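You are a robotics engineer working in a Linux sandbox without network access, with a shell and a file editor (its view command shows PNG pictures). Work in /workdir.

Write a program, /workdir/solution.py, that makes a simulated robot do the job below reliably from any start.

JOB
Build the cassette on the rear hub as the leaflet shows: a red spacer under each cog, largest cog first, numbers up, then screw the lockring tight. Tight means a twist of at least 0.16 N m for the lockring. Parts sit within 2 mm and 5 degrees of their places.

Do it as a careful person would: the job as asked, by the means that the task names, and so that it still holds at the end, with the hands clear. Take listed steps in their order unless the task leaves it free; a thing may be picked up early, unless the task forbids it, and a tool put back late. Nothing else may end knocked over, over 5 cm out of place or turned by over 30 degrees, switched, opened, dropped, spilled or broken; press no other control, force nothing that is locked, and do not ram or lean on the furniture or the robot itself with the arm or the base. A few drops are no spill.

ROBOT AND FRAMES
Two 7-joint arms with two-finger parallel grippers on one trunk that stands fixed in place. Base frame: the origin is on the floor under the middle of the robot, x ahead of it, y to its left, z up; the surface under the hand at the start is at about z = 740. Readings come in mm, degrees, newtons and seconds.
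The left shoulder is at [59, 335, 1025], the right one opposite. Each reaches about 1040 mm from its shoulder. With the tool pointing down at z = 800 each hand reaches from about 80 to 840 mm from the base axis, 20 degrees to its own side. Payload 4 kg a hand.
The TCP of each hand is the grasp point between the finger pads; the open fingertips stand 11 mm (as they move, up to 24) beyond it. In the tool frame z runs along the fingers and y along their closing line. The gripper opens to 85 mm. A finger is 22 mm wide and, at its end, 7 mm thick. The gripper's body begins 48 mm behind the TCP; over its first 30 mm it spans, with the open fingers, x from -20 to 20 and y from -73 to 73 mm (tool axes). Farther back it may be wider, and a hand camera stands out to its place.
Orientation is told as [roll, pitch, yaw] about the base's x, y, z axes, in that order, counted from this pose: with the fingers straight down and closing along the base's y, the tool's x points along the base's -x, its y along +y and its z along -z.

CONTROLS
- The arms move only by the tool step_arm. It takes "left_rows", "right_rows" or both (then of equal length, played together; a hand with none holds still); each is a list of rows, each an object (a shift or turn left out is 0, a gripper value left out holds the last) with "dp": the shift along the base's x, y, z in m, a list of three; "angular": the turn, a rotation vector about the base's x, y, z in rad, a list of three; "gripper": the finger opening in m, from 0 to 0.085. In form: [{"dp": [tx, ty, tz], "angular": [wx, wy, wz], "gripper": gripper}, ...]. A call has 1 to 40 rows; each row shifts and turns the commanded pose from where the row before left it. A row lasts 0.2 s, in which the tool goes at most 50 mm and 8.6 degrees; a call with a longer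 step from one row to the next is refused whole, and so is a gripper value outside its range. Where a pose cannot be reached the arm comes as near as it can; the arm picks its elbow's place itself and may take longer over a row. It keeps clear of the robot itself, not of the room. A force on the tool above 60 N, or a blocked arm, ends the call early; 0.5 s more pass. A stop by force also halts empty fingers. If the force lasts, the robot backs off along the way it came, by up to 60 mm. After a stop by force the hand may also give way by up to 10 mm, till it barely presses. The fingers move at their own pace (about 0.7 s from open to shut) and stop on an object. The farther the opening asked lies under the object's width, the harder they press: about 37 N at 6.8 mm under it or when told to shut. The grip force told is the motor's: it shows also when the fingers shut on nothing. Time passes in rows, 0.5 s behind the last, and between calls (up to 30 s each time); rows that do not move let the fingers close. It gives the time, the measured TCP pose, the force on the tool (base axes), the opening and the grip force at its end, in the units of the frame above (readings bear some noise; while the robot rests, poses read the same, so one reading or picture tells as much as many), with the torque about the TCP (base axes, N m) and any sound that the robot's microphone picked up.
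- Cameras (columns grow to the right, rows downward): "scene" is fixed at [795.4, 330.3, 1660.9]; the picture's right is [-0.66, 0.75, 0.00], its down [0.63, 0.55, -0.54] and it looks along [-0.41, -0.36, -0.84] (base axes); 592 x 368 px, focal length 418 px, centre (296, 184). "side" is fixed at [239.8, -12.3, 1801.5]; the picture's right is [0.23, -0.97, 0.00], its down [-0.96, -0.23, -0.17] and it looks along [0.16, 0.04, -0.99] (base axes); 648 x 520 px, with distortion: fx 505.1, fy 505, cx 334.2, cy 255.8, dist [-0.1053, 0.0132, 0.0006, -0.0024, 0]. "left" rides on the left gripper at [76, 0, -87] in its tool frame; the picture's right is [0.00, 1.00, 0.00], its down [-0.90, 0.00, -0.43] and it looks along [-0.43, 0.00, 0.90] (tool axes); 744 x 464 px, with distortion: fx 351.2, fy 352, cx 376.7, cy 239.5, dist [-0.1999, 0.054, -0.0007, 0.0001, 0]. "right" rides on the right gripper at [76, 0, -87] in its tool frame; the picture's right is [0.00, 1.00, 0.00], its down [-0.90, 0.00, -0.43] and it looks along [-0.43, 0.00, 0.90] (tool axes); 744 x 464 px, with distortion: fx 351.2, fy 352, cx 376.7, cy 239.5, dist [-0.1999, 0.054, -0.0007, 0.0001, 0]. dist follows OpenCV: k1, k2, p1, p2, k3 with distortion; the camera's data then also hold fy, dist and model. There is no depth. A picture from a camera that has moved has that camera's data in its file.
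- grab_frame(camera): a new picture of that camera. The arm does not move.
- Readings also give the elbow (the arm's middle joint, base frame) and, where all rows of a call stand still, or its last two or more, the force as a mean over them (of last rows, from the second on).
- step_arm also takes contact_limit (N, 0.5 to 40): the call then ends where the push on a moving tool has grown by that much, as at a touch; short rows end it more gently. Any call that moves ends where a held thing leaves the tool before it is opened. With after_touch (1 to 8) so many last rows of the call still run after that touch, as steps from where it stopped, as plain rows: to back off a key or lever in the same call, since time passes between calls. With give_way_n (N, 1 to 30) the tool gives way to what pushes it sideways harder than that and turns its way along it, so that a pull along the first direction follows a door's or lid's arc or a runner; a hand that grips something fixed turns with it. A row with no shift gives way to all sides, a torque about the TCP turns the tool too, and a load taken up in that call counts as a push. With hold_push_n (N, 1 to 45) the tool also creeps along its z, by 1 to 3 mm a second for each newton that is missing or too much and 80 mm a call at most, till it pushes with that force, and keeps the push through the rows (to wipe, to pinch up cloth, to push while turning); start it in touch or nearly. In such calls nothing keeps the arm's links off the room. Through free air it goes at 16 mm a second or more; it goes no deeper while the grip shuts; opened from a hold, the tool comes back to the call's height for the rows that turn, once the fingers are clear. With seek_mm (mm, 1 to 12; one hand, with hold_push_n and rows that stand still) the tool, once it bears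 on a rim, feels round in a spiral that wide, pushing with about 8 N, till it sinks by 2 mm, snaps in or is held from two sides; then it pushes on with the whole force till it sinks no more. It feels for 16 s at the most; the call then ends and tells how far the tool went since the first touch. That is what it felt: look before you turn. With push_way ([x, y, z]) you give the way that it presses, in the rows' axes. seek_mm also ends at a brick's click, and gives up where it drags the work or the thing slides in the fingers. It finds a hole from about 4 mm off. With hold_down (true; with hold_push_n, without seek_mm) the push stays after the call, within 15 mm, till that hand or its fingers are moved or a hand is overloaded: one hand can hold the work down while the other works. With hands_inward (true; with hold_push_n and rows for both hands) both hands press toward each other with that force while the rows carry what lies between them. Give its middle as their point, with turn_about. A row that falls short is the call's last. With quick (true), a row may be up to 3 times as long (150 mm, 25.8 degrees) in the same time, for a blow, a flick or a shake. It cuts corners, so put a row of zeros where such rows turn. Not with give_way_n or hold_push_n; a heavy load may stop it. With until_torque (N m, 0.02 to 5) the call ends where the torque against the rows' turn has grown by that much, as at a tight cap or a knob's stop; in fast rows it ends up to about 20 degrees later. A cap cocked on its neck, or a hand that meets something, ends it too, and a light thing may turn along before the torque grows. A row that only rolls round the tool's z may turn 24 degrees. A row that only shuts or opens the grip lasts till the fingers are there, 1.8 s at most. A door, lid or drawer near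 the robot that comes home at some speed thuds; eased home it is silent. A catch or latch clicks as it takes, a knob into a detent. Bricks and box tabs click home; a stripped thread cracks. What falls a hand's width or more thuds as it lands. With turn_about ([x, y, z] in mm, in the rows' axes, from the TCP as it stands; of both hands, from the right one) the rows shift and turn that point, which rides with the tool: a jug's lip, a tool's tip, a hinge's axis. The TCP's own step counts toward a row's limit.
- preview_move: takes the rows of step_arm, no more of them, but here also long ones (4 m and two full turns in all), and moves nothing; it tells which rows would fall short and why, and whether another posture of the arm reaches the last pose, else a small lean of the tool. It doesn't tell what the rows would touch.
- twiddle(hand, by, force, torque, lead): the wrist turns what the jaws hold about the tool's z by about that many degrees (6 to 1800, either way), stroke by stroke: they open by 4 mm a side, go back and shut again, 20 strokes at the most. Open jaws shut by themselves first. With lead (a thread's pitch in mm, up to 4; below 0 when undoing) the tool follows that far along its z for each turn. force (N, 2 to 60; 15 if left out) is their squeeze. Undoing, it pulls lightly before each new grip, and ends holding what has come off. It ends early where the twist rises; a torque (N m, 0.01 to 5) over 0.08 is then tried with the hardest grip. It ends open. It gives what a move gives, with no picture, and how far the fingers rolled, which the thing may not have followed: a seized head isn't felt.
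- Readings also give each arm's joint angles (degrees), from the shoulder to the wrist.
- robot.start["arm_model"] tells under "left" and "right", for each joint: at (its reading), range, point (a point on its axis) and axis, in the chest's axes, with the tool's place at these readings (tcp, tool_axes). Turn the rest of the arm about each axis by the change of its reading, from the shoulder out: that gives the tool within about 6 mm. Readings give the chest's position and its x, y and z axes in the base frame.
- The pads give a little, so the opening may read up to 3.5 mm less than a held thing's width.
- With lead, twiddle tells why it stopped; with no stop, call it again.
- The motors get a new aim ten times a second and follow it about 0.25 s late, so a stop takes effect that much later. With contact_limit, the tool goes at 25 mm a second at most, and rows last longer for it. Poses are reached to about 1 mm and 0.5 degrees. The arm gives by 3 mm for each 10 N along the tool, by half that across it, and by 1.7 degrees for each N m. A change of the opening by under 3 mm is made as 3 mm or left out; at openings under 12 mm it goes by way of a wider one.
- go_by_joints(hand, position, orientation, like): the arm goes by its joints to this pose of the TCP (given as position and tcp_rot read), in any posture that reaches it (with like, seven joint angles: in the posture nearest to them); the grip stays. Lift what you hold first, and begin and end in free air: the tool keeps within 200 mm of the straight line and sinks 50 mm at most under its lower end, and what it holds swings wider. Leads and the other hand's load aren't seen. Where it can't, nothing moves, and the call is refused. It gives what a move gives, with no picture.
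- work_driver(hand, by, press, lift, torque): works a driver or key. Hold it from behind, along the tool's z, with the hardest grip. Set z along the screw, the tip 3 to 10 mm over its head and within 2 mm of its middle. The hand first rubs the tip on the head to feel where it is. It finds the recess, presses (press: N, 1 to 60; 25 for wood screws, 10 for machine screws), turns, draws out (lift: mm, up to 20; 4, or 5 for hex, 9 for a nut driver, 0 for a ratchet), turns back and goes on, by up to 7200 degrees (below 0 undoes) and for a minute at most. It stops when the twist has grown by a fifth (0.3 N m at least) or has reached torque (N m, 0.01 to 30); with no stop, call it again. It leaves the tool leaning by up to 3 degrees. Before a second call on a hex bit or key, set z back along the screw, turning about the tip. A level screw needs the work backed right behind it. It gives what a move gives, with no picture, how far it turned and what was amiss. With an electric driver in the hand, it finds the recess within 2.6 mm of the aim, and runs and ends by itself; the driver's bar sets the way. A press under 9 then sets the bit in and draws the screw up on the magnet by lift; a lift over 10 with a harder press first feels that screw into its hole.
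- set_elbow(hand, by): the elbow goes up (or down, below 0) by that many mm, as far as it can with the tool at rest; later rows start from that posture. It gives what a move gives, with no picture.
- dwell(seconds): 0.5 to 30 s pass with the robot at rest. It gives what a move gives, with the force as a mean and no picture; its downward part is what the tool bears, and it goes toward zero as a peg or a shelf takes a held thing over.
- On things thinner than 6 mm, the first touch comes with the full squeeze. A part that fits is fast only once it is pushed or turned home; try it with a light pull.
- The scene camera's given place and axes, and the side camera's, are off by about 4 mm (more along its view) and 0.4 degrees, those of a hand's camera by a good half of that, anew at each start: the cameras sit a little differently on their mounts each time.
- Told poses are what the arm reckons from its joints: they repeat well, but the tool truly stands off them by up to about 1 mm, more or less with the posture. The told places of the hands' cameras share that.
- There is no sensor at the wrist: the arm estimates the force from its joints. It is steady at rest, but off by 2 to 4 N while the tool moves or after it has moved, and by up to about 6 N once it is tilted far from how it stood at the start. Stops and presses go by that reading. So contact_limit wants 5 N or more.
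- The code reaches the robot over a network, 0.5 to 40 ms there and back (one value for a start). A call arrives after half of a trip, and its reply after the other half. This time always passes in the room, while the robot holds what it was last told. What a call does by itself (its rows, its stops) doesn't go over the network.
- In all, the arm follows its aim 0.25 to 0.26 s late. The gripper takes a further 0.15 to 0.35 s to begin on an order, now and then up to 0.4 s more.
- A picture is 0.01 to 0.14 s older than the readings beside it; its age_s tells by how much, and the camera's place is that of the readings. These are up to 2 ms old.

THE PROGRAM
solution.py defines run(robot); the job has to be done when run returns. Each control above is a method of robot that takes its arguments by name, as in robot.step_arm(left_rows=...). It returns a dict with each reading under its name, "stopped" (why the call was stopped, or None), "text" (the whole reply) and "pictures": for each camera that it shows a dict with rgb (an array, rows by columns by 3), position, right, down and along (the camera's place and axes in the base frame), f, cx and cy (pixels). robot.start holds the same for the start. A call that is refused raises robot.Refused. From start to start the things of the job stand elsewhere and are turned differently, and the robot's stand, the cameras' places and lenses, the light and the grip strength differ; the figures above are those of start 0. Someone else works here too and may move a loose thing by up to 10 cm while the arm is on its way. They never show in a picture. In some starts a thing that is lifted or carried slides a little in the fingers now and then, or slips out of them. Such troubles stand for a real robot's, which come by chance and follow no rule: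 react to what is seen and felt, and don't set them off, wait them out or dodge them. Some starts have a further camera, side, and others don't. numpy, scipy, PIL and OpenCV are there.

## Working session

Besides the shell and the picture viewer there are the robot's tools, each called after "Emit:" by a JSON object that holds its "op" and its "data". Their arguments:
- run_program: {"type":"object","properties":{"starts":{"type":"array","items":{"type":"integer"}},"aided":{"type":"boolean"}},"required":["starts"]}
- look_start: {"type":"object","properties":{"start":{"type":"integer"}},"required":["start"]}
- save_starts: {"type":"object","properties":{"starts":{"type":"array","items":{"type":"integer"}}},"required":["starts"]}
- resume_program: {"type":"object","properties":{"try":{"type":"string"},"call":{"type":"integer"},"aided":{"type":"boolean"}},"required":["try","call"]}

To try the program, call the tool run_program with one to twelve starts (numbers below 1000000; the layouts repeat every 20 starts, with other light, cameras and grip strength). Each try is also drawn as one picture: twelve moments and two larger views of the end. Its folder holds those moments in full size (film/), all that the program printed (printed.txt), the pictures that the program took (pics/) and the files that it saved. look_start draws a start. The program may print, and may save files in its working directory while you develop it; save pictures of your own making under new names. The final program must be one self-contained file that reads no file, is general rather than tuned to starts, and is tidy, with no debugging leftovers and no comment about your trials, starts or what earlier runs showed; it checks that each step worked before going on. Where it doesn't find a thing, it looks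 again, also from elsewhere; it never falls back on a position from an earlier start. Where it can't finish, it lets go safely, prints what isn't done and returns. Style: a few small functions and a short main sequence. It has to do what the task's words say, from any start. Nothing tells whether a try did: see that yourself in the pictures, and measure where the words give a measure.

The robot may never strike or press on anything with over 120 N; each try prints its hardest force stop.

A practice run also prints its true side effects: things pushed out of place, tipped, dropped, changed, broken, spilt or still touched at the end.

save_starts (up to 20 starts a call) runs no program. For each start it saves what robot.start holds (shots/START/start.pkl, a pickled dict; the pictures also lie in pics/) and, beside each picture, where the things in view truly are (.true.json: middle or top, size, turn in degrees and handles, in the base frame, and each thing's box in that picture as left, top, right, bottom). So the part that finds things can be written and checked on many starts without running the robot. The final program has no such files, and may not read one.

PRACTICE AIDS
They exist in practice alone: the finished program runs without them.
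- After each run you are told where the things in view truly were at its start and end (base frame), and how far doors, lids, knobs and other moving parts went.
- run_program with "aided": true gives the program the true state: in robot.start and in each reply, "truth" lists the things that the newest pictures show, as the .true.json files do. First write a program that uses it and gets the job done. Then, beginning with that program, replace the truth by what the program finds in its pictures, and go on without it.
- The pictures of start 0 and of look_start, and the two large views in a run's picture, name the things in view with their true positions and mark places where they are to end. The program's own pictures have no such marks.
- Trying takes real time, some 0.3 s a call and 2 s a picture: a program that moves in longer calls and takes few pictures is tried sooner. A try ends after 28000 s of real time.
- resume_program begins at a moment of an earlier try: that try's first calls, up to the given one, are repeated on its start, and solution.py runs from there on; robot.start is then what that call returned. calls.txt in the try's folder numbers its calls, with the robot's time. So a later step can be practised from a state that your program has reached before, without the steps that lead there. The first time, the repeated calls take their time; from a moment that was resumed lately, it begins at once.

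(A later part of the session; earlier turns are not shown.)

Emit:
{"op": "run_program", "data": {"starts": [5000,5126,5147,5168,5189,5210,5231,5252,5293,5314,5336,5342]}}

```text
start 5000: the program ran to its end; ended at 1066 s after 675 calls; force stops 0; side effects: none; picture: runs/081_start5000/film.png
truly, at the start (base frame, mm): cassette spacer middle [374.0, 207.0, 755.0], turned -90.0 degrees; twenty-one-tooth cog middle [570.0, 186.0, 761.0], turned -90.0 degrees; cassette spacer middle [374.0, 138.0, 755.0], turned -90.0 degrees; nineteen-tooth cog middle [635.0, 90.0, 761.0], turned -90.0 degrees; cassette spacer middle [374.0, 69.0, 755.0], turned -90.0 degrees; seventeen-tooth cog middle [635.0, -88.0, 761.0], turned -90.0 degrees; cassette spacer middle [374.0, 0.0, 755.0], turned -90.0 degrees; sixteen-tooth cog middle [568.0, -190.0, 761.0], turned -90.0 degrees; cassette spacer middle [374.0, -69.0, 755.0], turned -90.0 degrees; fifteen-tooth cog middle [458.0, 198.0, 761.0], turned -90.0 degrees; cassette spacer middle [374.0, -138.0, 755.0], turned -90.0 degrees; fourteen-tooth cog middle [462.0, 103.0, 761.0], turned -90.0 degrees; cassette spacer middle [374.0, -207.0, 755.0], turned -90.0 degrees; thirteen-tooth cog middle [462.0, -103.0, 761.0], turned -90.0 degrees; cassette spacer middle [442.0, 0.0, 755.0], turned -90.0 degrees; twelve-tooth cog middle [458.0, -198.0, 761.0], turned -90.0 degrees
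truly, at the end (base frame, mm): cassette spacer middle [525.0, 0.0, 862.0], turned -90.0 degrees; twenty-one-tooth cog middle [525.0, 0.0, 856.0], turned -91.0 degrees; cassette spacer middle [525.0, 0.0, 871.0], turned -89.0 degrees; nineteen-tooth cog middle [525.0, 0.0, 860.0], turned -90.0 degrees; cassette spacer middle [525.0, 0.0, 880.0], turned -91.0 degrees; seventeen-tooth cog middle [525.0, 0.0, 864.0], turned -90.0 degrees; cassette spacer middle [525.0, 0.0, 884.0], turned -138.0 degrees; sixteen-tooth cog middle [525.0, 0.0, 869.0], turned -90.0 degrees; cassette spacer middle [525.0, 0.0, 875.0], turned -90.0 degrees; fifteen-tooth cog middle [525.0, 1.0, 873.0], turned -89.0 degrees; cassette spacer middle [525.0, 0.0, 867.0], turned -88.0 degrees; fourteen-tooth cog middle [525.0, 0.0, 878.0], turned -90.0 degrees; cassette spacer middle [525.0, 0.0, 858.0], turned -93.0 degrees; thirteen-tooth cog middle [525.0, 1.0, 882.0], turned -90.0 degrees; cassette spacer middle [525.0, 0.0, 853.0], turned -90.0 degrees; twelve-tooth cog middle [525.0, 0.0, 887.0], turned -90.0 degrees
spacer 8: it slipped out of the fingers
The cassette is built and the lockring is tight.

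start 5126: the program ran to its end; ended at 1146 s after 699 calls; force stops 0; side effects: none; picture: runs/081_start5126/film.png
truly, at the start (base frame, mm): cassette spacer middle [274.0, 257.0, 755.0], turned -90.0 degrees; twenty-one-tooth cog middle [470.0, 236.0, 761.0], turned -90.0 degrees; cassette spacer middle [274.0, 188.0, 755.0], turned -90.0 degrees; nineteen-tooth cog middle [535.0, 140.0, 761.0], turned -90.0 degrees; cassette spacer middle [274.0, 119.0, 755.0], turned -90.0 degrees; seventeen-tooth cog middle [535.0, -38.0, 761.0], turned -90.0 degrees; cassette spacer middle [274.0, 50.0, 755.0], turned -90.0 degrees; sixteen-tooth cog middle [468.0, -140.0, 761.0], turned -90.0 degrees; cassette spacer middle [274.0, -19.0, 755.0], turned -90.0 degrees; fifteen-tooth cog middle [358.0, 248.0, 761.0], turned -90.0 degrees; cassette spacer middle [274.0, -88.0, 755.0], turned -90.0 degrees; fourteen-tooth cog middle [362.0, 153.0, 761.0], turned -90.0 degrees; cassette spacer middle [274.0, -157.0, 755.0], turned -90.0 degrees; thirteen-tooth cog middle [362.0, -53.0, 761.0], turned -90.0 degrees; cassette spacer middle [342.0, 50.0, 755.0], turned -90.0 degrees; twelve-tooth cog middle [358.0, -148.0, 761.0], turned -90.0 degrees
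truly, at the end (base frame, mm): cassette spacer middle [425.0, 50.0, 862.0], turned -89.0 degrees; twenty-one-tooth cog middle [425.0, 50.0, 856.0], turned -89.0 degrees; cassette spacer middle [425.0, 50.0, 871.0], turned -93.0 degrees; nineteen-tooth cog middle [425.0, 50.0, 860.0], turned -90.0 degrees; cassette spacer middle [425.0, 50.0, 880.0], turned -91.0 degrees; seventeen-tooth cog middle [425.0, 50.0, 864.0], turned -90.0 degrees; cassette spacer middle [425.0, 50.0, 884.0], turned -89.0 degrees; sixteen-tooth cog middle [425.0, 50.0, 869.0], turned -91.0 degrees; cassette spacer middle [425.0, 50.0, 875.0], turned -91.0 degrees; fifteen-tooth cog middle [425.0, 50.0, 873.0], turned -90.0 degrees; cassette spacer middle [425.0, 50.0, 867.0], turned -91.0 degrees; fourteen-tooth cog middle [425.0, 50.0, 878.0], turned -90.0 degrees; cassette spacer middle [425.0, 50.0, 858.0], turned -92.0 degrees; thirteen-tooth cog middle [425.0, 50.0, 882.0], turned -90.0 degrees; cassette spacer middle [425.0, 50.0, 853.0], turned -87.0 degrees; twelve-tooth cog middle [425.0, 50.0, 887.0], turned -90.0 degrees
The cassette is built and the lockring is tight.

start 5147: the program ran to its end; ended at 1000 s after 648 calls; force stops 0; side effects: none; picture: runs/081_start5147/film.png
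truly, at the start (base frame, mm): cassette spacer middle [374.0, 307.0, 755.0], turned -90.0 degrees; twenty-one-tooth cog middle [570.0, 286.0, 761.0], turned -90.0 degrees; cassette spacer middle [374.0, 238.0, 755.0], turned -90.0 degrees; nineteen-tooth cog middle [635.0, 190.0, 761.0], turned -90.0 degrees; cassette spacer middle [374.0, 169.0, 755.0], turned -90.0 degrees; seventeen-tooth cog middle [635.0, 12.0, 761.0], turned -90.0 degrees; cassette spacer middle [374.0, 100.0, 755.0], turned -90.0 degrees; sixteen-tooth cog middle [568.0, -90.0, 761.0], turned -90.0 degrees; cassette spacer middle [374.0, 31.0, 755.0], turned -90.0 degrees; fifteen-tooth cog middle [458.0, 298.0, 761.0], turned -90.0 degrees; cassette spacer middle [374.0, -38.0, 755.0], turned -90.0 degrees; fourteen-tooth cog middle [462.0, 203.0, 761.0], turned -90.0 degrees; cassette spacer middle [374.0, -107.0, 755.0], turned -90.0 degrees; thirteen-tooth cog middle [462.0, -3.0, 761.0], turned -90.0 degrees; cassette spacer middle [442.0, 100.0, 755.0], turned -90.0 degrees; twelve-tooth cog middle [458.0, -98.0, 761.0], turned -90.0 degrees
truly, at the end (base frame, mm): cassette spacer middle [525.0, 100.0, 862.0], turned -92.0 degrees; twenty-one-tooth cog middle [525.0, 100.0, 856.0], turned -90.0 degrees; cassette spacer middle [525.0, 100.0, 871.0], turned -91.0 degrees; nineteen-tooth cog middle [525.0, 100.0, 860.0], turned -91.0 degrees; cassette spacer middle [525.0, 100.0, 880.0], turned -91.0 degrees; seventeen-tooth cog middle [525.0, 100.0, 864.0], turned -91.0 degrees; cassette spacer middle [525.0, 100.0, 884.0], turned -89.0 degrees; sixteen-tooth cog middle [525.0, 100.0, 869.0], turned -89.0 degrees; cassette spacer middle [525.0, 100.0, 875.0], turned -93.0 degrees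; fifteen-tooth cog middle [525.0, 100.0, 873.0], turned -89.0 degrees; cassette spacer middle [525.0, 100.0, 867.0], turned -90.0 degrees; fourteen-tooth cog middle [525.0, 100.0, 878.0], turned -90.0 degrees; cassette spacer middle [525.0, 100.0, 858.0], turned -89.0 degrees; thirteen-tooth cog middle [525.0, 100.0, 882.0], turned -90.0 degrees; cassette spacer middle [525.0, 100.0, 853.0], turned -90.0 degrees; twelve-tooth cog middle [525.0, 100.0, 887.0], turned -90.0 degrees
The cassette is built and the lockring is tight.

start 5168: the program ran to its end; ended at 1034 s after 647 calls; force stops 0; side effects: none; picture: runs/081_start5168/film.png
truly, at the start (base frame, mm): cassette spacer middle [324.0, 257.0, 755.0], turned -90.0 degrees; twenty-one-tooth cog middle [520.0, 236.0, 761.0], turned -90.0 degrees; cassette spacer middle [324.0, 188.0, 755.0], turned -90.0 degrees; nineteen-tooth cog middle [585.0, 140.0, 761.0], turned -90.0 degrees; cassette spacer middle [324.0, 119.0, 755.0], turned -90.0 degrees; seventeen-tooth cog middle [585.0, -38.0, 761.0], turned -90.0 degrees; cassette spacer middle [324.0, 50.0, 755.0], turned -90.0 degrees; sixteen-tooth cog middle [518.0, -140.0, 761.0], turned -90.0 degrees; cassette spacer middle [324.0, -19.0, 755.0], turned -90.0 degrees; fifteen-tooth cog middle [408.0, 248.0, 761.0], turned -90.0 degrees; cassette spacer middle [324.0, -88.0, 755.0], turned -90.0 degrees; fourteen-tooth cog middle [412.0, 153.0, 761.0], turned -90.0 degrees; cassette spacer middle [324.0, -157.0, 755.0], turned -90.0 degrees; thirteen-tooth cog middle [412.0, -53.0, 761.0], turned -90.0 degrees; cassette spacer middle [392.0, 50.0, 755.0], turned -90.0 degrees; twelve-tooth cog middle [408.0, -148.0,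 761.0], turned -90.0 degrees
truly, at the end (base frame, mm): cassette spacer middle [475.0, 50.0, 862.0], turned -95.0 degrees; twenty-one-tooth cog middle [475.0, 50.0, 856.0], turned -89.0 degrees; cassette spacer middle [475.0, 50.0, 871.0], turned -88.0 degrees; nineteen-tooth cog middle [475.0, 50.0, 860.0], turned -91.0 degrees; cassette spacer middle [475.0, 50.0, 880.0], turned -86.0 degrees; seventeen-tooth cog middle [475.0, 50.0, 864.0], turned -90.0 degrees; cassette spacer middle [475.0, 50.0, 884.0], turned -89.0 degrees; sixteen-tooth cog middle [475.0, 50.0, 869.0], turned -90.0 degrees; cassette spacer middle [475.0, 50.0, 875.0], turned -87.0 degrees; fifteen-tooth cog middle [475.0, 51.0, 873.0], turned -89.0 degrees; cassette spacer middle [475.0, 50.0, 867.0], turned -90.0 degrees; fourteen-tooth cog middle [475.0, 51.0, 878.0], turned -91.0 degrees; cassette spacer middle [475.0, 50.0, 858.0], turned -90.0 degrees; thirteen-tooth cog middle [475.0, 50.0, 882.0], turned -90.0 degrees; cassette spacer middle [475.0, 50.0, 853.0], turned -90.0 degrees; twelve-tooth cog middle [475.0, 50.0, 887.0], turned -90.0 degrees
spacer 7: the grasp missed
The cassette is built and the lockring is tight.

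start 5189: the program ran to its end; ended at 936 s after 608 calls; force stops 0; side effects: none; picture: runs/081_start5189/film.png
truly, at the start (base frame, mm): cassette spacer middle [374.0, 207.0, 755.0], turned -90.0 degrees; twenty-one-tooth cog middle [570.0, 186.0, 761.0], turned -90.0 degrees; cassette spacer middle [374.0, 138.0, 755.0], turned -90.0 degrees; nineteen-tooth cog middle [635.0, 90.0, 761.0], turned -90.0 degrees; cassette spacer middle [374.0, 69.0, 755.0], turned -90.0 degrees; seventeen-tooth cog middle [635.0, -88.0, 761.0], turned -90.0 degrees; cassette spacer middle [374.0, 0.0, 755.0], turned -90.0 degrees; sixteen-tooth cog middle [568.0, -190.0, 761.0], turned -90.0 degrees; cassette spacer middle [374.0, -69.0, 755.0], turned -90.0 degrees; fifteen-tooth cog middle [457.0, 198.0, 761.0], turned -84.0 degrees; cassette spacer middle [374.0, -138.0, 755.0], turned -90.0 degrees; fourteen-tooth cog middle [462.0, 103.0, 761.0], turned -90.0 degrees; cassette spacer middle [374.0, -207.0, 755.0], turned -90.0 degrees; thirteen-tooth cog middle [462.0, -103.0, 761.0], turned -90.0 degrees; cassette spacer middle [442.0, 0.0, 755.0], turned -90.0 degrees; twelve-tooth cog middle [458.0, -198.0, 761.0], turned -90.0 degrees
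truly, at the end (base frame, mm): cassette spacer middle [525.0, 0.0, 862.0], turned -88.0 degrees; twenty-one-tooth cog middle [525.0, 0.0, 856.0], turned -92.0 degrees; cassette spacer middle [525.0, 0.0, 871.0], turned -90.0 degrees; nineteen-tooth cog middle [525.0, 0.0, 860.0], turned -89.0 degrees; cassette spacer middle [525.0, 0.0, 880.0], turned -91.0 degrees; seventeen-tooth cog middle [525.0, 0.0, 864.0], turned -90.0 degrees; cassette spacer middle [525.0, 0.0, 884.0], turned -90.0 degrees; sixteen-tooth cog middle [525.0, 0.0, 869.0], turned -90.0 degrees; cassette spacer middle [525.0, 0.0, 875.0], turned -91.0 degrees; fifteen-tooth cog middle [525.0, 0.0, 873.0], turned -90.0 degrees; cassette spacer middle [525.0, 0.0, 867.0], turned -89.0 degrees; fourteen-tooth cog middle [525.0, 0.0, 878.0], turned -90.0 degrees; cassette spacer middle [525.0, 0.0, 858.0], turned -90.0 degrees; thirteen-tooth cog middle [525.0, 0.0, 882.0], turned -90.0 degrees; cassette spacer middle [525.0, 0.0, 853.0], turned -90.0 degrees; twelve-tooth cog middle [525.0, 0.0, 887.0], turned -90.0 degrees
The cassette is built and the lockring is tight.

start 5210: the program ran to its end; ended at 1227 s after 713 calls; force stops 0; side effects: none; picture: runs/081_start5210/film.png
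truly, at the start (base frame, mm): cassette spacer middle [474.0, 157.0, 755.0], turned -90.0 degrees; twenty-one-tooth cog middle [670.0, 136.0, 761.0], turned -90.0 degrees; cassette spacer middle [474.0, 88.0, 755.0], turned -90.0 degrees; nineteen-tooth cog middle [735.0, 40.0, 761.0], turned -90.0 degrees; cassette spacer middle [474.0, 19.0, 755.0], turned -90.0 degrees; seventeen-tooth cog middle [735.0, -138.0, 761.0], turned -90.0 degrees; cassette spacer middle [474.0, -50.0, 755.0], turned -90.0 degrees; sixteen-tooth cog middle [668.0, -240.0, 761.0], turned -90.0 degrees; cassette spacer middle [474.0, -119.0, 755.0], turned -90.0 degrees; fifteen-tooth cog middle [558.0, 148.0, 761.0], turned -90.0 degrees; cassette spacer middle [474.0, -188.0, 755.0], turned -90.0 degrees; fourteen-tooth cog middle [562.0, 53.0, 761.0], turned -90.0 degrees; cassette spacer middle [474.0, -257.0, 755.0], turned -90.0 degrees; thirteen-tooth cog middle [562.0, -153.0, 761.0], turned -90.0 degrees; cassette spacer middle [542.0, -50.0, 755.0], turned -90.0 degrees; twelve-tooth cog middle [558.0, -248.0, 761.0], turned -90.0 degrees
truly, at the end (base frame, mm): cassette spacer middle [625.0, -50.0, 862.0], turned -95.0 degrees; twenty-one-tooth cog middle [625.0, -50.0, 856.0], turned -88.0 degrees; cassette spacer middle [625.0, -50.0, 871.0], turned -90.0 degrees; nineteen-tooth cog middle [625.0, -49.0, 860.0], turned -89.0 degrees; cassette spacer middle [625.0, -50.0, 880.0], turned -90.0 degrees; seventeen-tooth cog middle [625.0, -49.0, 864.0], turned -91.0 degrees; cassette spacer middle [625.0, -50.0, 884.0], turned -88.0 degrees; sixteen-tooth cog middle [625.0, -50.0, 869.0], turned -89.0 degrees; cassette spacer middle [625.0, -50.0, 875.0], turned -90.0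 degrees; fifteen-tooth cog middle [625.0, -50.0, 873.0], turned -90.0 degrees; cassette spacer middle [625.0, -50.0, 867.0], turned -89.0 degrees; fourteen-tooth cog middle [625.0, -50.0, 878.0], turned -91.0 degrees; cassette spacer middle [625.0, -50.0, 858.0], turned -91.0 degrees; thirteen-tooth cog middle [625.0, -49.0, 882.0], turned -90.0 degrees; cassette spacer middle [625.0, -50.0, 853.0], turned -90.0 degrees; twelve-tooth cog middle [625.0, -50.0, 887.0], turned -90.0 degrees
spacer 8: the grasp missed
The cassette is built and the lockring is tight.

start 5231: the program ran to its end; ended at 974 s after 606 calls; force stops 0; side effects: none; picture: runs/081_start5231/film.png
truly, at the start (base frame, mm): cassette spacer middle [274.0, 107.0, 755.0], turned -90.0 degrees; twenty-one-tooth cog middle [470.0, 86.0, 761.0], turned -90.0 degrees; cassette spacer middle [274.0, 38.0, 755.0], turned -90.0 degrees; nineteen-tooth cog middle [535.0, -10.0, 761.0], turned -90.0 degrees; cassette spacer middle [274.0, -31.0, 755.0], turned -90.0 degrees; seventeen-tooth cog middle [535.0, -188.0, 761.0], turned -90.0 degrees; cassette spacer middle [274.0, -100.0, 755.0], turned -90.0 degrees; sixteen-tooth cog middle [468.0, -290.0, 761.0], turned -90.0 degrees; cassette spacer middle [274.0, -169.0, 755.0], turned -90.0 degrees; fifteen-tooth cog middle [358.0, 98.0, 761.0], turned -90.0 degrees; cassette spacer middle [274.0, -238.0, 755.0], turned -90.0 degrees; fourteen-tooth cog middle [362.0, 3.0, 761.0], turned -90.0 degrees; cassette spacer middle [274.0, -307.0, 755.0], turned -90.0 degrees; thirteen-tooth cog middle [362.0, -203.0, 761.0], turned -90.0 degrees; cassette spacer middle [342.0, -100.0, 755.0], turned -90.0 degrees; twelve-tooth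 cog middle [358.0, -298.0, 761.0], turned -90.0 degrees
truly, at the end (base frame, mm): cassette spacer middle [425.0, -100.0, 862.0], turned -90.0 degrees; twenty-one-tooth cog middle [425.0, -100.0, 856.0], turned -91.0 degrees; cassette spacer middle [425.0, -100.0, 871.0], turned -88.0 degrees; nineteen-tooth cog middle [425.0, -100.0, 860.0], turned -88.0 degrees; cassette spacer middle [425.0, -100.0, 880.0], turned -90.0 degrees; seventeen-tooth cog middle [425.0, -100.0, 864.0], turned -90.0 degrees; cassette spacer middle [425.0, -100.0, 884.0], turned -89.0 degrees; sixteen-tooth cog middle [425.0, -100.0, 869.0], turned -89.0 degrees; cassette spacer middle [425.0, -100.0, 875.0], turned -88.0 degrees; fifteen-tooth cog middle [425.0, -100.0, 873.0], turned -90.0 degrees; cassette spacer middle [425.0, -100.0, 867.0], turned -88.0 degrees; fourteen-tooth cog middle [425.0, -99.0, 878.0], turned -90.0 degrees; cassette spacer middle [425.0, -100.0, 858.0], turned -92.0 degrees; thirteen-tooth cog middle [425.0, -99.0, 882.0], turned -90.0 degrees; cassette spacer middle [425.0, -100.0, 853.0], turned -89.0 degrees; twelve-tooth cog middle [425.0, -100.0, 887.0], turned -90.0 degrees
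The cassette is built and the lockring is tight.

start 5252: the program ran to its end; ended at 1014 s after 643 calls; force stops 0; side effects: none; picture: runs/081_start5252/film.png
truly, at the start (base frame, mm): cassette spacer middle [274.0, 157.0, 755.0], turned -90.0 degrees; twenty-one-tooth cog middle [470.0, 136.0, 761.0], turned -90.0 degrees; cassette spacer middle [274.0, 88.0, 755.0], turned -90.0 degrees; nineteen-tooth cog middle [535.0, 40.0, 761.0], turned -90.0 degrees; cassette spacer middle [274.0, 19.0, 755.0], turned -90.0 degrees; seventeen-tooth cog middle [535.0, -138.0, 761.0], turned -90.0 degrees; cassette spacer middle [274.0, -50.0, 755.0], turned -90.0 degrees; sixteen-tooth cog middle [468.0, -240.0, 761.0], turned -90.0 degrees; cassette spacer middle [274.0, -119.0, 755.0], turned -90.0 degrees; fifteen-tooth cog middle [358.0, 148.0, 761.0], turned -85.0 degrees; cassette spacer middle [274.0, -188.0, 755.0], turned -90.0 degrees; fourteen-tooth cog middle [362.0, 53.0, 761.0], turned -90.0 degrees; cassette spacer middle [274.0, -257.0, 755.0], turned -90.0 degrees; thirteen-tooth cog middle [362.0, -153.0, 761.0], turned -90.0 degrees; cassette spacer middle [342.0, -50.0, 755.0], turned -90.0 degrees; twelve-tooth cog middle [358.0, -248.0, 761.0], turned -90.0 degrees
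truly, at the end (base frame, mm): cassette spacer middle [425.0, -50.0, 862.0], turned -91.0 degrees; twenty-one-tooth cog middle [425.0, -50.0, 856.0], turned -90.0 degrees; cassette spacer middle [425.0, -50.0, 871.0], turned -89.0 degrees; nineteen-tooth cog middle [425.0, -49.0, 860.0], turned -89.0 degrees; cassette spacer middle [425.0, -50.0, 880.0], turned -90.0 degrees; seventeen-tooth cog middle [425.0, -49.0, 864.0], turned -91.0 degrees; cassette spacer middle [425.0, -50.0, 884.0], turned -91.0 degrees; sixteen-tooth cog middle [425.0, -50.0, 869.0], turned -90.0 degrees; cassette spacer middle [425.0, -50.0, 875.0], turned -88.0 degrees; fifteen-tooth cog middle [425.0, -49.0, 873.0], turned -90.0 degrees; cassette spacer middle [425.0, -50.0, 867.0], turned -90.0 degrees; fourteen-tooth cog middle [425.0, -50.0, 878.0], turned -90.0 degrees; cassette spacer middle [425.0, -50.0, 858.0], turned -90.0 degrees; thirteen-tooth cog middle [425.0, -50.0, 882.0], turned -90.0 degrees; cassette spacer middle [425.0, -50.0, 853.0], turned -90.0 degrees; twelve-tooth cog middle [425.0, -50.0, 887.0], turned -90.0 degrees
The cassette is built and the lockring is tight.

start 5293: the program ran to its end; ended at 1047 s after 649 calls; force stops 0; side effects: none; picture: runs/081_start5293/film.png
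truly, at the start (base frame, mm): cassette spacer middle [474.0, 107.0, 755.0], turned -90.0 degrees; twenty-one-tooth cog middle [670.0, 86.0, 761.0], turned -90.0 degrees; cassette spacer middle [474.0, 38.0, 755.0], turned -90.0 degrees; nineteen-tooth cog middle [735.0, -10.0, 761.0], turned -90.0 degrees; cassette spacer middle [474.0, -31.0, 755.0], turned -90.0 degrees; seventeen-tooth cog middle [735.0, -188.0, 761.0], turned -90.0 degrees; cassette spacer middle [474.0, -100.0, 755.0], turned -90.0 degrees; sixteen-tooth cog middle [668.0, -290.0, 761.0], turned -90.0 degrees; cassette spacer middle [474.0, -169.0, 755.0], turned -90.0 degrees; fifteen-tooth cog middle [558.0, 98.0, 761.0], turned -90.0 degrees; cassette spacer middle [474.0, -238.0, 755.0], turned -90.0 degrees; fourteen-tooth cog middle [562.0, 3.0, 761.0], turned -90.0 degrees; cassette spacer middle [474.0, -307.0, 755.0], turned -90.0 degrees; thirteen-tooth cog middle [562.0, -203.0, 761.0], turned -90.0 degrees; cassette spacer middle [542.0, -100.0, 755.0], turned -90.0 degrees; twelve-tooth cog middle [558.0, -298.0, 761.0], turned -90.0 degrees
truly, at the end (base frame, mm): cassette spacer middle [625.0, -100.0, 862.0], turned -89.0 degrees; twenty-one-tooth cog middle [625.0, -100.0, 856.0], turned -88.0 degrees; cassette spacer middle [625.0, -100.0, 871.0], turned -92.0 degrees; nineteen-tooth cog middle [625.0, -99.0, 860.0], turned -90.0 degrees; cassette spacer middle [625.0, -100.0, 880.0], turned -88.0 degrees; seventeen-tooth cog middle [625.0, -100.0, 864.0], turned -92.0 degrees; cassette spacer middle [625.0, -100.0, 884.0], turned -90.0 degrees; sixteen-tooth cog middle [625.0, -100.0, 869.0], turned -90.0 degrees; cassette spacer middle [625.0, -100.0, 875.0], turned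 -91.0 degrees; fifteen-tooth cog middle [625.0, -99.0, 873.0], turned -90.0 degrees; cassette spacer middle [625.0, -100.0, 867.0], turned -92.0 degrees; fourteen-tooth cog middle [625.0, -99.0, 878.0], turned -90.0 degrees; cassette spacer middle [625.0, -100.0, 858.0], turned -92.0 degrees; thirteen-tooth cog middle [625.0, -99.0, 882.0], turned -90.0 degrees; cassette spacer middle [625.0, -100.0, 853.0], turned -91.0 degrees; twelve-tooth cog middle [625.0, -100.0, 887.0], turned -90.0 degrees
The cassette is built and the lockring is tight.

start 5314: the program ran to its end; ended at 1037 s after 648 calls; force stops 0; side effects: none; picture: runs/081_start5314/film.png
truly, at the start (base frame, mm): cassette spacer middle [324.0, 207.0, 755.0], turned -90.0 degrees; twenty-one-tooth cog middle [520.0, 186.0, 761.0], turned -90.0 degrees; cassette spacer middle [324.0, 138.0, 755.0], turned -90.0 degrees; nineteen-tooth cog middle [585.0, 90.0, 761.0], turned -90.0 degrees; cassette spacer middle [324.0, 69.0, 755.0], turned -90.0 degrees; seventeen-tooth cog middle [585.0, -88.0, 761.0], turned -90.0 degrees; cassette spacer middle [324.0, 0.0, 755.0], turned -90.0 degrees; sixteen-tooth cog middle [518.0, -190.0, 761.0], turned -90.0 degrees; cassette spacer middle [324.0, -69.0, 755.0], turned -90.0 degrees; fifteen-tooth cog middle [408.0, 198.0, 761.0], turned -90.0 degrees; cassette spacer middle [324.0, -138.0, 755.0], turned -90.0 degrees; fourteen-tooth cog middle [412.0, 103.0, 761.0], turned -90.0 degrees; cassette spacer middle [324.0, -207.0, 755.0], turned -90.0 degrees; thirteen-tooth cog middle [412.0, -103.0, 761.0], turned -90.0 degrees; cassette spacer middle [392.0, 0.0, 755.0], turned -90.0 degrees; twelve-tooth cog middle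 [408.0, -198.0, 761.0], turned -90.0 degrees
truly, at the end (base frame, mm): cassette spacer middle [475.0, 0.0, 858.0], turned -89.0 degrees; twenty-one-tooth cog middle [475.0, 0.0, 856.0], turned -90.0 degrees; cassette spacer middle [475.0, 0.0, 867.0], turned -90.0 degrees; nineteen-tooth cog middle [475.0, 1.0, 860.0], turned -90.0 degrees; cassette spacer middle [475.0, 0.0, 880.0], turned -90.0 degrees; seventeen-tooth cog middle [475.0, 0.0, 864.0], turned -90.0 degrees; cassette spacer middle [475.0, 0.0, 884.0], turned -90.0 degrees; sixteen-tooth cog middle [475.0, 0.0, 869.0], turned -90.0 degrees; cassette spacer middle [475.0, 0.0, 875.0], turned -87.0 degrees; fifteen-tooth cog middle [475.0, 0.0, 873.0], turned -89.0 degrees; cassette spacer middle [475.0, 0.0, 871.0], turned -91.0 degrees; fourteen-tooth cog middle [475.0, 0.0, 878.0], turned -90.0 degrees; cassette spacer middle [475.0, 0.0, 862.0], turned -91.0 degrees; thirteen-tooth cog middle [475.0, 0.0, 882.0], turned -90.0 degrees; cassette spacer middle [475.0, 0.0, 853.0], turned -90.0 degrees; twelve-tooth cog middle [475.0, 0.0, 887.0], turned -90.0 degrees
The cassette is built and the lockring is tight.

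start 5336: the program ran to its end; ended at 1022 s after 638 calls; force stops 0; side effects: none; picture: runs/081_start5336/film.png
truly, at the start (base frame, mm): cassette spacer middle [424.0, 207.0, 755.0], turned -90.0 degrees; twenty-one-tooth cog middle [620.0, 186.0, 761.0], turned -90.0 degrees; cassette spacer middle [424.0, 138.0, 755.0], turned -90.0 degrees; nineteen-tooth cog middle [685.0, 90.0, 761.0], turned -90.0 degrees; cassette spacer middle [424.0, 69.0, 755.0], turned -90.0 degrees; seventeen-tooth cog middle [685.0, -88.0, 761.0], turned -90.0 degrees; cassette spacer middle [424.0, 0.0, 755.0], turned -90.0 degrees; sixteen-tooth cog middle [618.0, -190.0, 761.0], turned -90.0 degrees; cassette spacer middle [424.0, -69.0, 755.0], turned -90.0 degrees; fifteen-tooth cog middle [508.0, 198.0, 761.0], turned -90.0 degrees; cassette spacer middle [424.0, -138.0, 755.0], turned -90.0 degrees; fourteen-tooth cog middle [512.0, 103.0, 761.0], turned -90.0 degrees; cassette spacer middle [424.0, -207.0, 755.0], turned -90.0 degrees; thirteen-tooth cog middle [512.0, -103.0, 761.0], turned -90.0 degrees; cassette spacer middle [492.0, 0.0, 755.0], turned -90.0 degrees; twelve-tooth cog middle [508.0, -198.0, 761.0], turned -90.0 degrees
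truly, at the end (base frame, mm): cassette spacer middle [575.0, 0.0, 862.0], turned -91.0 degrees; twenty-one-tooth cog middle [575.0, 0.0, 856.0], turned -91.0 degrees; cassette spacer middle [575.0, 0.0, 871.0], turned -89.0 degrees; nineteen-tooth cog middle [575.0, 0.0, 860.0], turned -90.0 degrees; cassette spacer middle [575.0, 0.0, 880.0], turned -90.0 degrees; seventeen-tooth cog middle [575.0, 0.0, 864.0], turned -90.0 degrees; cassette spacer middle [575.0, 0.0, 884.0], turned -89.0 degrees; sixteen-tooth cog middle [575.0, 0.0, 869.0], turned -90.0 degrees; cassette spacer middle [575.0, 0.0, 875.0], turned -89.0 degrees; fifteen-tooth cog middle [575.0, 0.0, 873.0], turned -89.0 degrees; cassette spacer middle [575.0, 0.0, 867.0], turned -88.0 degrees; fourteen-tooth cog middle [575.0, 0.0, 878.0], turned -90.0 degrees; cassette spacer middle [575.0, 0.0, 858.0], turned -88.0 degrees; thirteen-tooth cog middle [575.0, 0.0, 882.0], turned -90.0 degrees; cassette spacer middle [575.0, 0.0, 853.0], turned -90.0 degrees; twelve-tooth cog middle [575.0, 0.0, 887.0], turned -90.0 degrees
The cassette is built and the lockring is tight.

start 5342: the program ran to its end; ended at 977 s after 627 calls; force stops 0; side effects: none; picture: runs/081_start5342/film.png
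truly, at the start (base frame, mm): cassette spacer middle [474.0, 257.0, 755.0], turned -90.0 degrees; twenty-one-tooth cog middle [670.0, 236.0, 761.0], turned -90.0 degrees; cassette spacer middle [474.0, 188.0, 755.0], turned -90.0 degrees; nineteen-tooth cog middle [735.0, 140.0, 761.0], turned -90.0 degrees; cassette spacer middle [474.0, 119.0, 755.0], turned -90.0 degrees; seventeen-tooth cog middle [735.0, -38.0, 761.0], turned -90.0 degrees; cassette spacer middle [474.0, 50.0, 755.0], turned -90.0 degrees; sixteen-tooth cog middle [668.0, -140.0, 761.0], turned -90.0 degrees; cassette spacer middle [474.0, -19.0, 755.0], turned -90.0 degrees; fifteen-tooth cog middle [558.0, 248.0, 761.0], turned -90.0 degrees; cassette spacer middle [474.0, -88.0, 755.0], turned -90.0 degrees; fourteen-tooth cog middle [562.0, 153.0, 761.0], turned -90.0 degrees; cassette spacer middle [474.0, -157.0, 755.0], turned -90.0 degrees; thirteen-tooth cog middle [562.0, -53.0, 761.0], turned -90.0 degrees; cassette spacer middle [541.0, 51.0, 755.0], turned -91.0 degrees; twelve-tooth cog middle [558.0, -148.0, 761.0], turned -90.0 degrees
truly, at the end (base frame, mm): cassette spacer middle [625.0, 50.0, 862.0], turned -90.0 degrees; twenty-one-tooth cog middle [625.0, 50.0, 856.0], turned -90.0 degrees; cassette spacer middle [625.0, 50.0, 871.0], turned -94.0 degrees; nineteen-tooth cog middle [625.0, 50.0, 860.0], turned -89.0 degrees; cassette spacer middle [625.0, 50.0, 880.0], turned -85.0 degrees; seventeen-tooth cog middle [625.0, 51.0, 864.0], turned -90.0 degrees; cassette spacer middle [625.0, 50.0, 884.0], turned -89.0 degrees; sixteen-tooth cog middle [625.0, 51.0, 869.0], turned -90.0 degrees; cassette spacer middle [625.0, 50.0, 875.0], turned -94.0 degrees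; fifteen-tooth cog middle [625.0, 50.0, 873.0], turned -90.0 degrees; cassette spacer middle [625.0, 50.0, 867.0], turned -89.0 degrees; fourteen-tooth cog middle [625.0, 50.0, 878.0], turned -89.0 degrees; cassette spacer middle [625.0, 50.0, 858.0], turned -89.0 degrees; thirteen-tooth cog middle [625.0, 50.0, 882.0], turned -89.0 degrees; cassette spacer middle [625.0, 50.0, 853.0], turned -91.0 degrees; twelve-tooth cog middle [625.0, 50.0, 887.0], turned -90.0 degrees
The cassette is built and the lockring is tight.
```

```bash
cd /workdir && cmp solution.py final_081.py && echo same && wc -l solution.py && ls runs | tail -15 && ls runs/081_start5342
```

```text
same
1250 solution.py
080_start5084
080_start5105
080_start5273
081_start5000
081_start5126
081_start5147
081_start5168
081_start5189
081_start5210
081_start5231
081_start5252
081_start5293
081_start5314
081_start5336
081_start5342
calls.txt
film
film.png
pics
printed.txt
solution.py
```

View /workdir/runs/081_start5342/film.png

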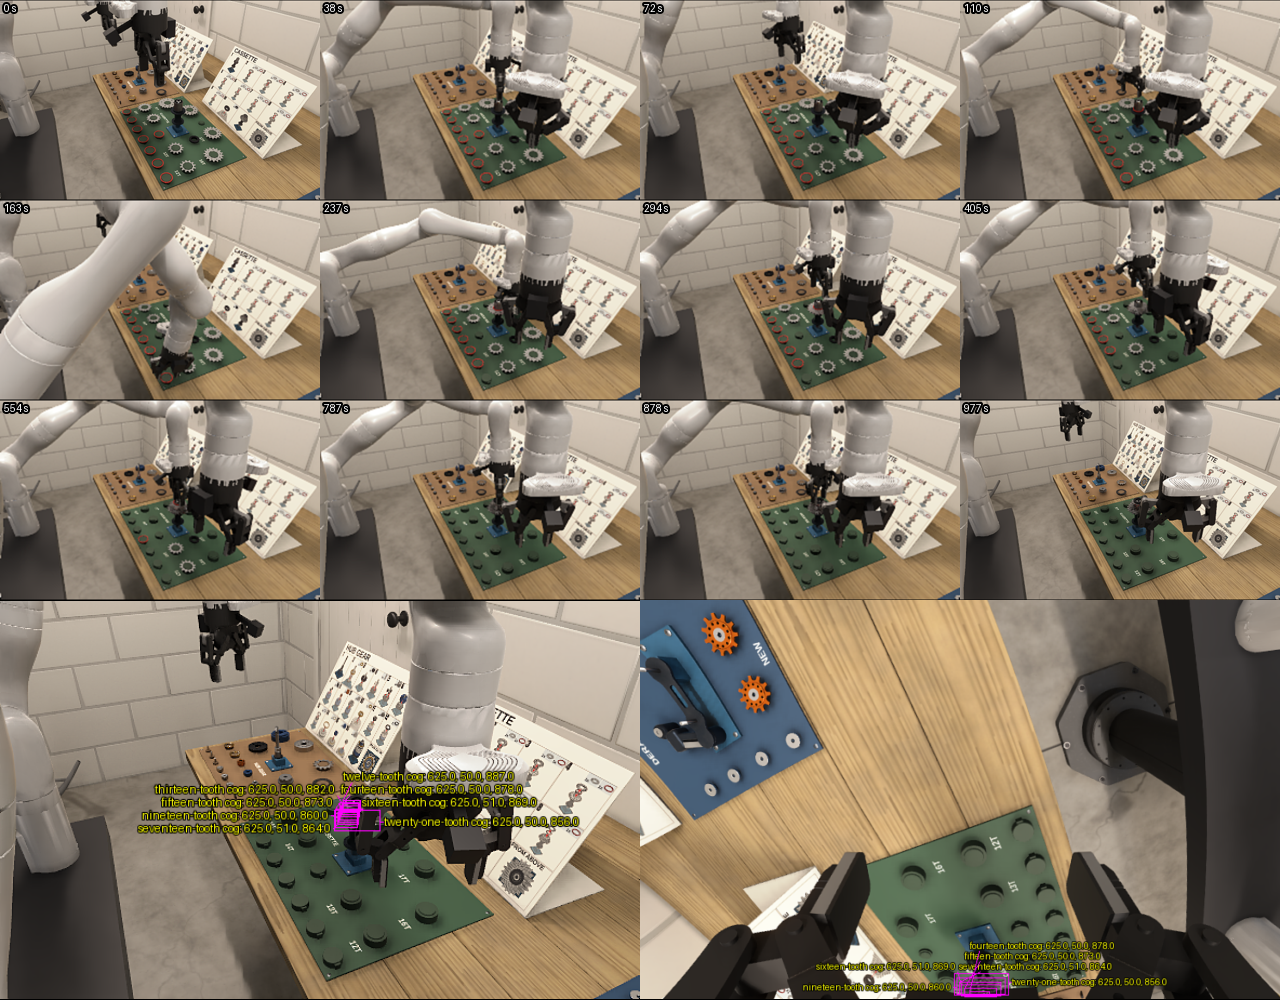

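```bash
cd /workdir && for d in runs/081_*; do echo "== $d: $(ls $d/pics | grep png | tail -3 | tr '\n' ' ')"; cat $d/printed.txt | cut -c1-200; cmp $d/solution.py solution.py; done; cat mont.py | head -30
```

```text
== runs/081_start5000: 614_left.png 624_left.png 634_left.png 
spacer 8: it slipped out of the fingers
The cassette is built and the lockring is tight.
== runs/081_start5126: 596_left.png 607_left.png 616_left.png 
The cassette is built and the lockring is tight.
== runs/081_start5147: 585_left.png 595_left.png 605_left.png 
The cassette is built and the lockring is tight.
== runs/081_start5168: 585_left.png 595_left.png 604_left.png 
spacer 7: the grasp missed
The cassette is built and the lockring is tight.
== runs/081_start5189: 545_right.png 555_right.png 564_right.png 
The cassette is built and the lockring is tight.
== runs/081_start5210: 617_right.png 620_right.png 629_right.png 
spacer 8: the grasp missed
The cassette is built and the lockring is tight.
== runs/081_start5231: 542_right.png 552_right.png 561_right.png 
The cassette is built and the lockring is tight.
== runs/081_start5252: 580_right.png 591_right.png 600_right.png 
The cassette is built and the lockring is tight.
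== runs/081_start5293: 588_right.png 598_right.png 607_right.png 
The cassette is built and the lockring is tight.
== runs/081_start5314: 585_left.png 597_left.png 607_left.png 
The cassette is built and the lockring is tight.
== runs/081_start5336: 576_right.png 586_right.png 595_right.png 
The cassette is built and the lockring is tight.
== runs/081_start5342: 562_right.png 573_right.png 583_left.png 
The cassette is built and the lockring is tight.
import sys,cv2,numpy as np
# usage: mont.py out cols scale files...   (file may be name@x0,y0,x1,y1)
out,cols,sc=sys.argv[1],int(sys.argv[2]),float(sys.argv[3]); g=1.0
fs=sys.argv[4:]
if fs[0].startswith('g='): g=float(fs[0][2:]); fs=fs[1:]
ims=[]
for f in fs:
    box=None
    if '@' in f: f,b=f.split('@'); box=list(map(int,b.split(',')))
    im=cv2.imread(f)
    if box: im=im[box[1]:box[3],box[0]:box[2]]
    im=(255*(im/255.)**g).astype(np.uint8)
    im=cv2.resize(im,None,fx=sc,fy=sc,interpolation=cv2.INTER_CUBIC if sc>1 else cv2.INTER_AREA)
    cv2.putText(im,f.split('/')[-1][:-4],(3,14),0,.5,(0,255,255),1); ims.append(im)
h=max(i.shape[0] for i in ims); w=max(i.shape[1] for i in ims)
rows=-(-len(ims)//cols); M=np.zeros((rows*h,cols*w,3),np.uint8)
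for k,i in enumerate(ims): M[k//cols*h:k//cols*h+i.shape[0],k%cols*w:k%cols*w+i.shape[1]]=i
cv2.imwrite(out,M)
```

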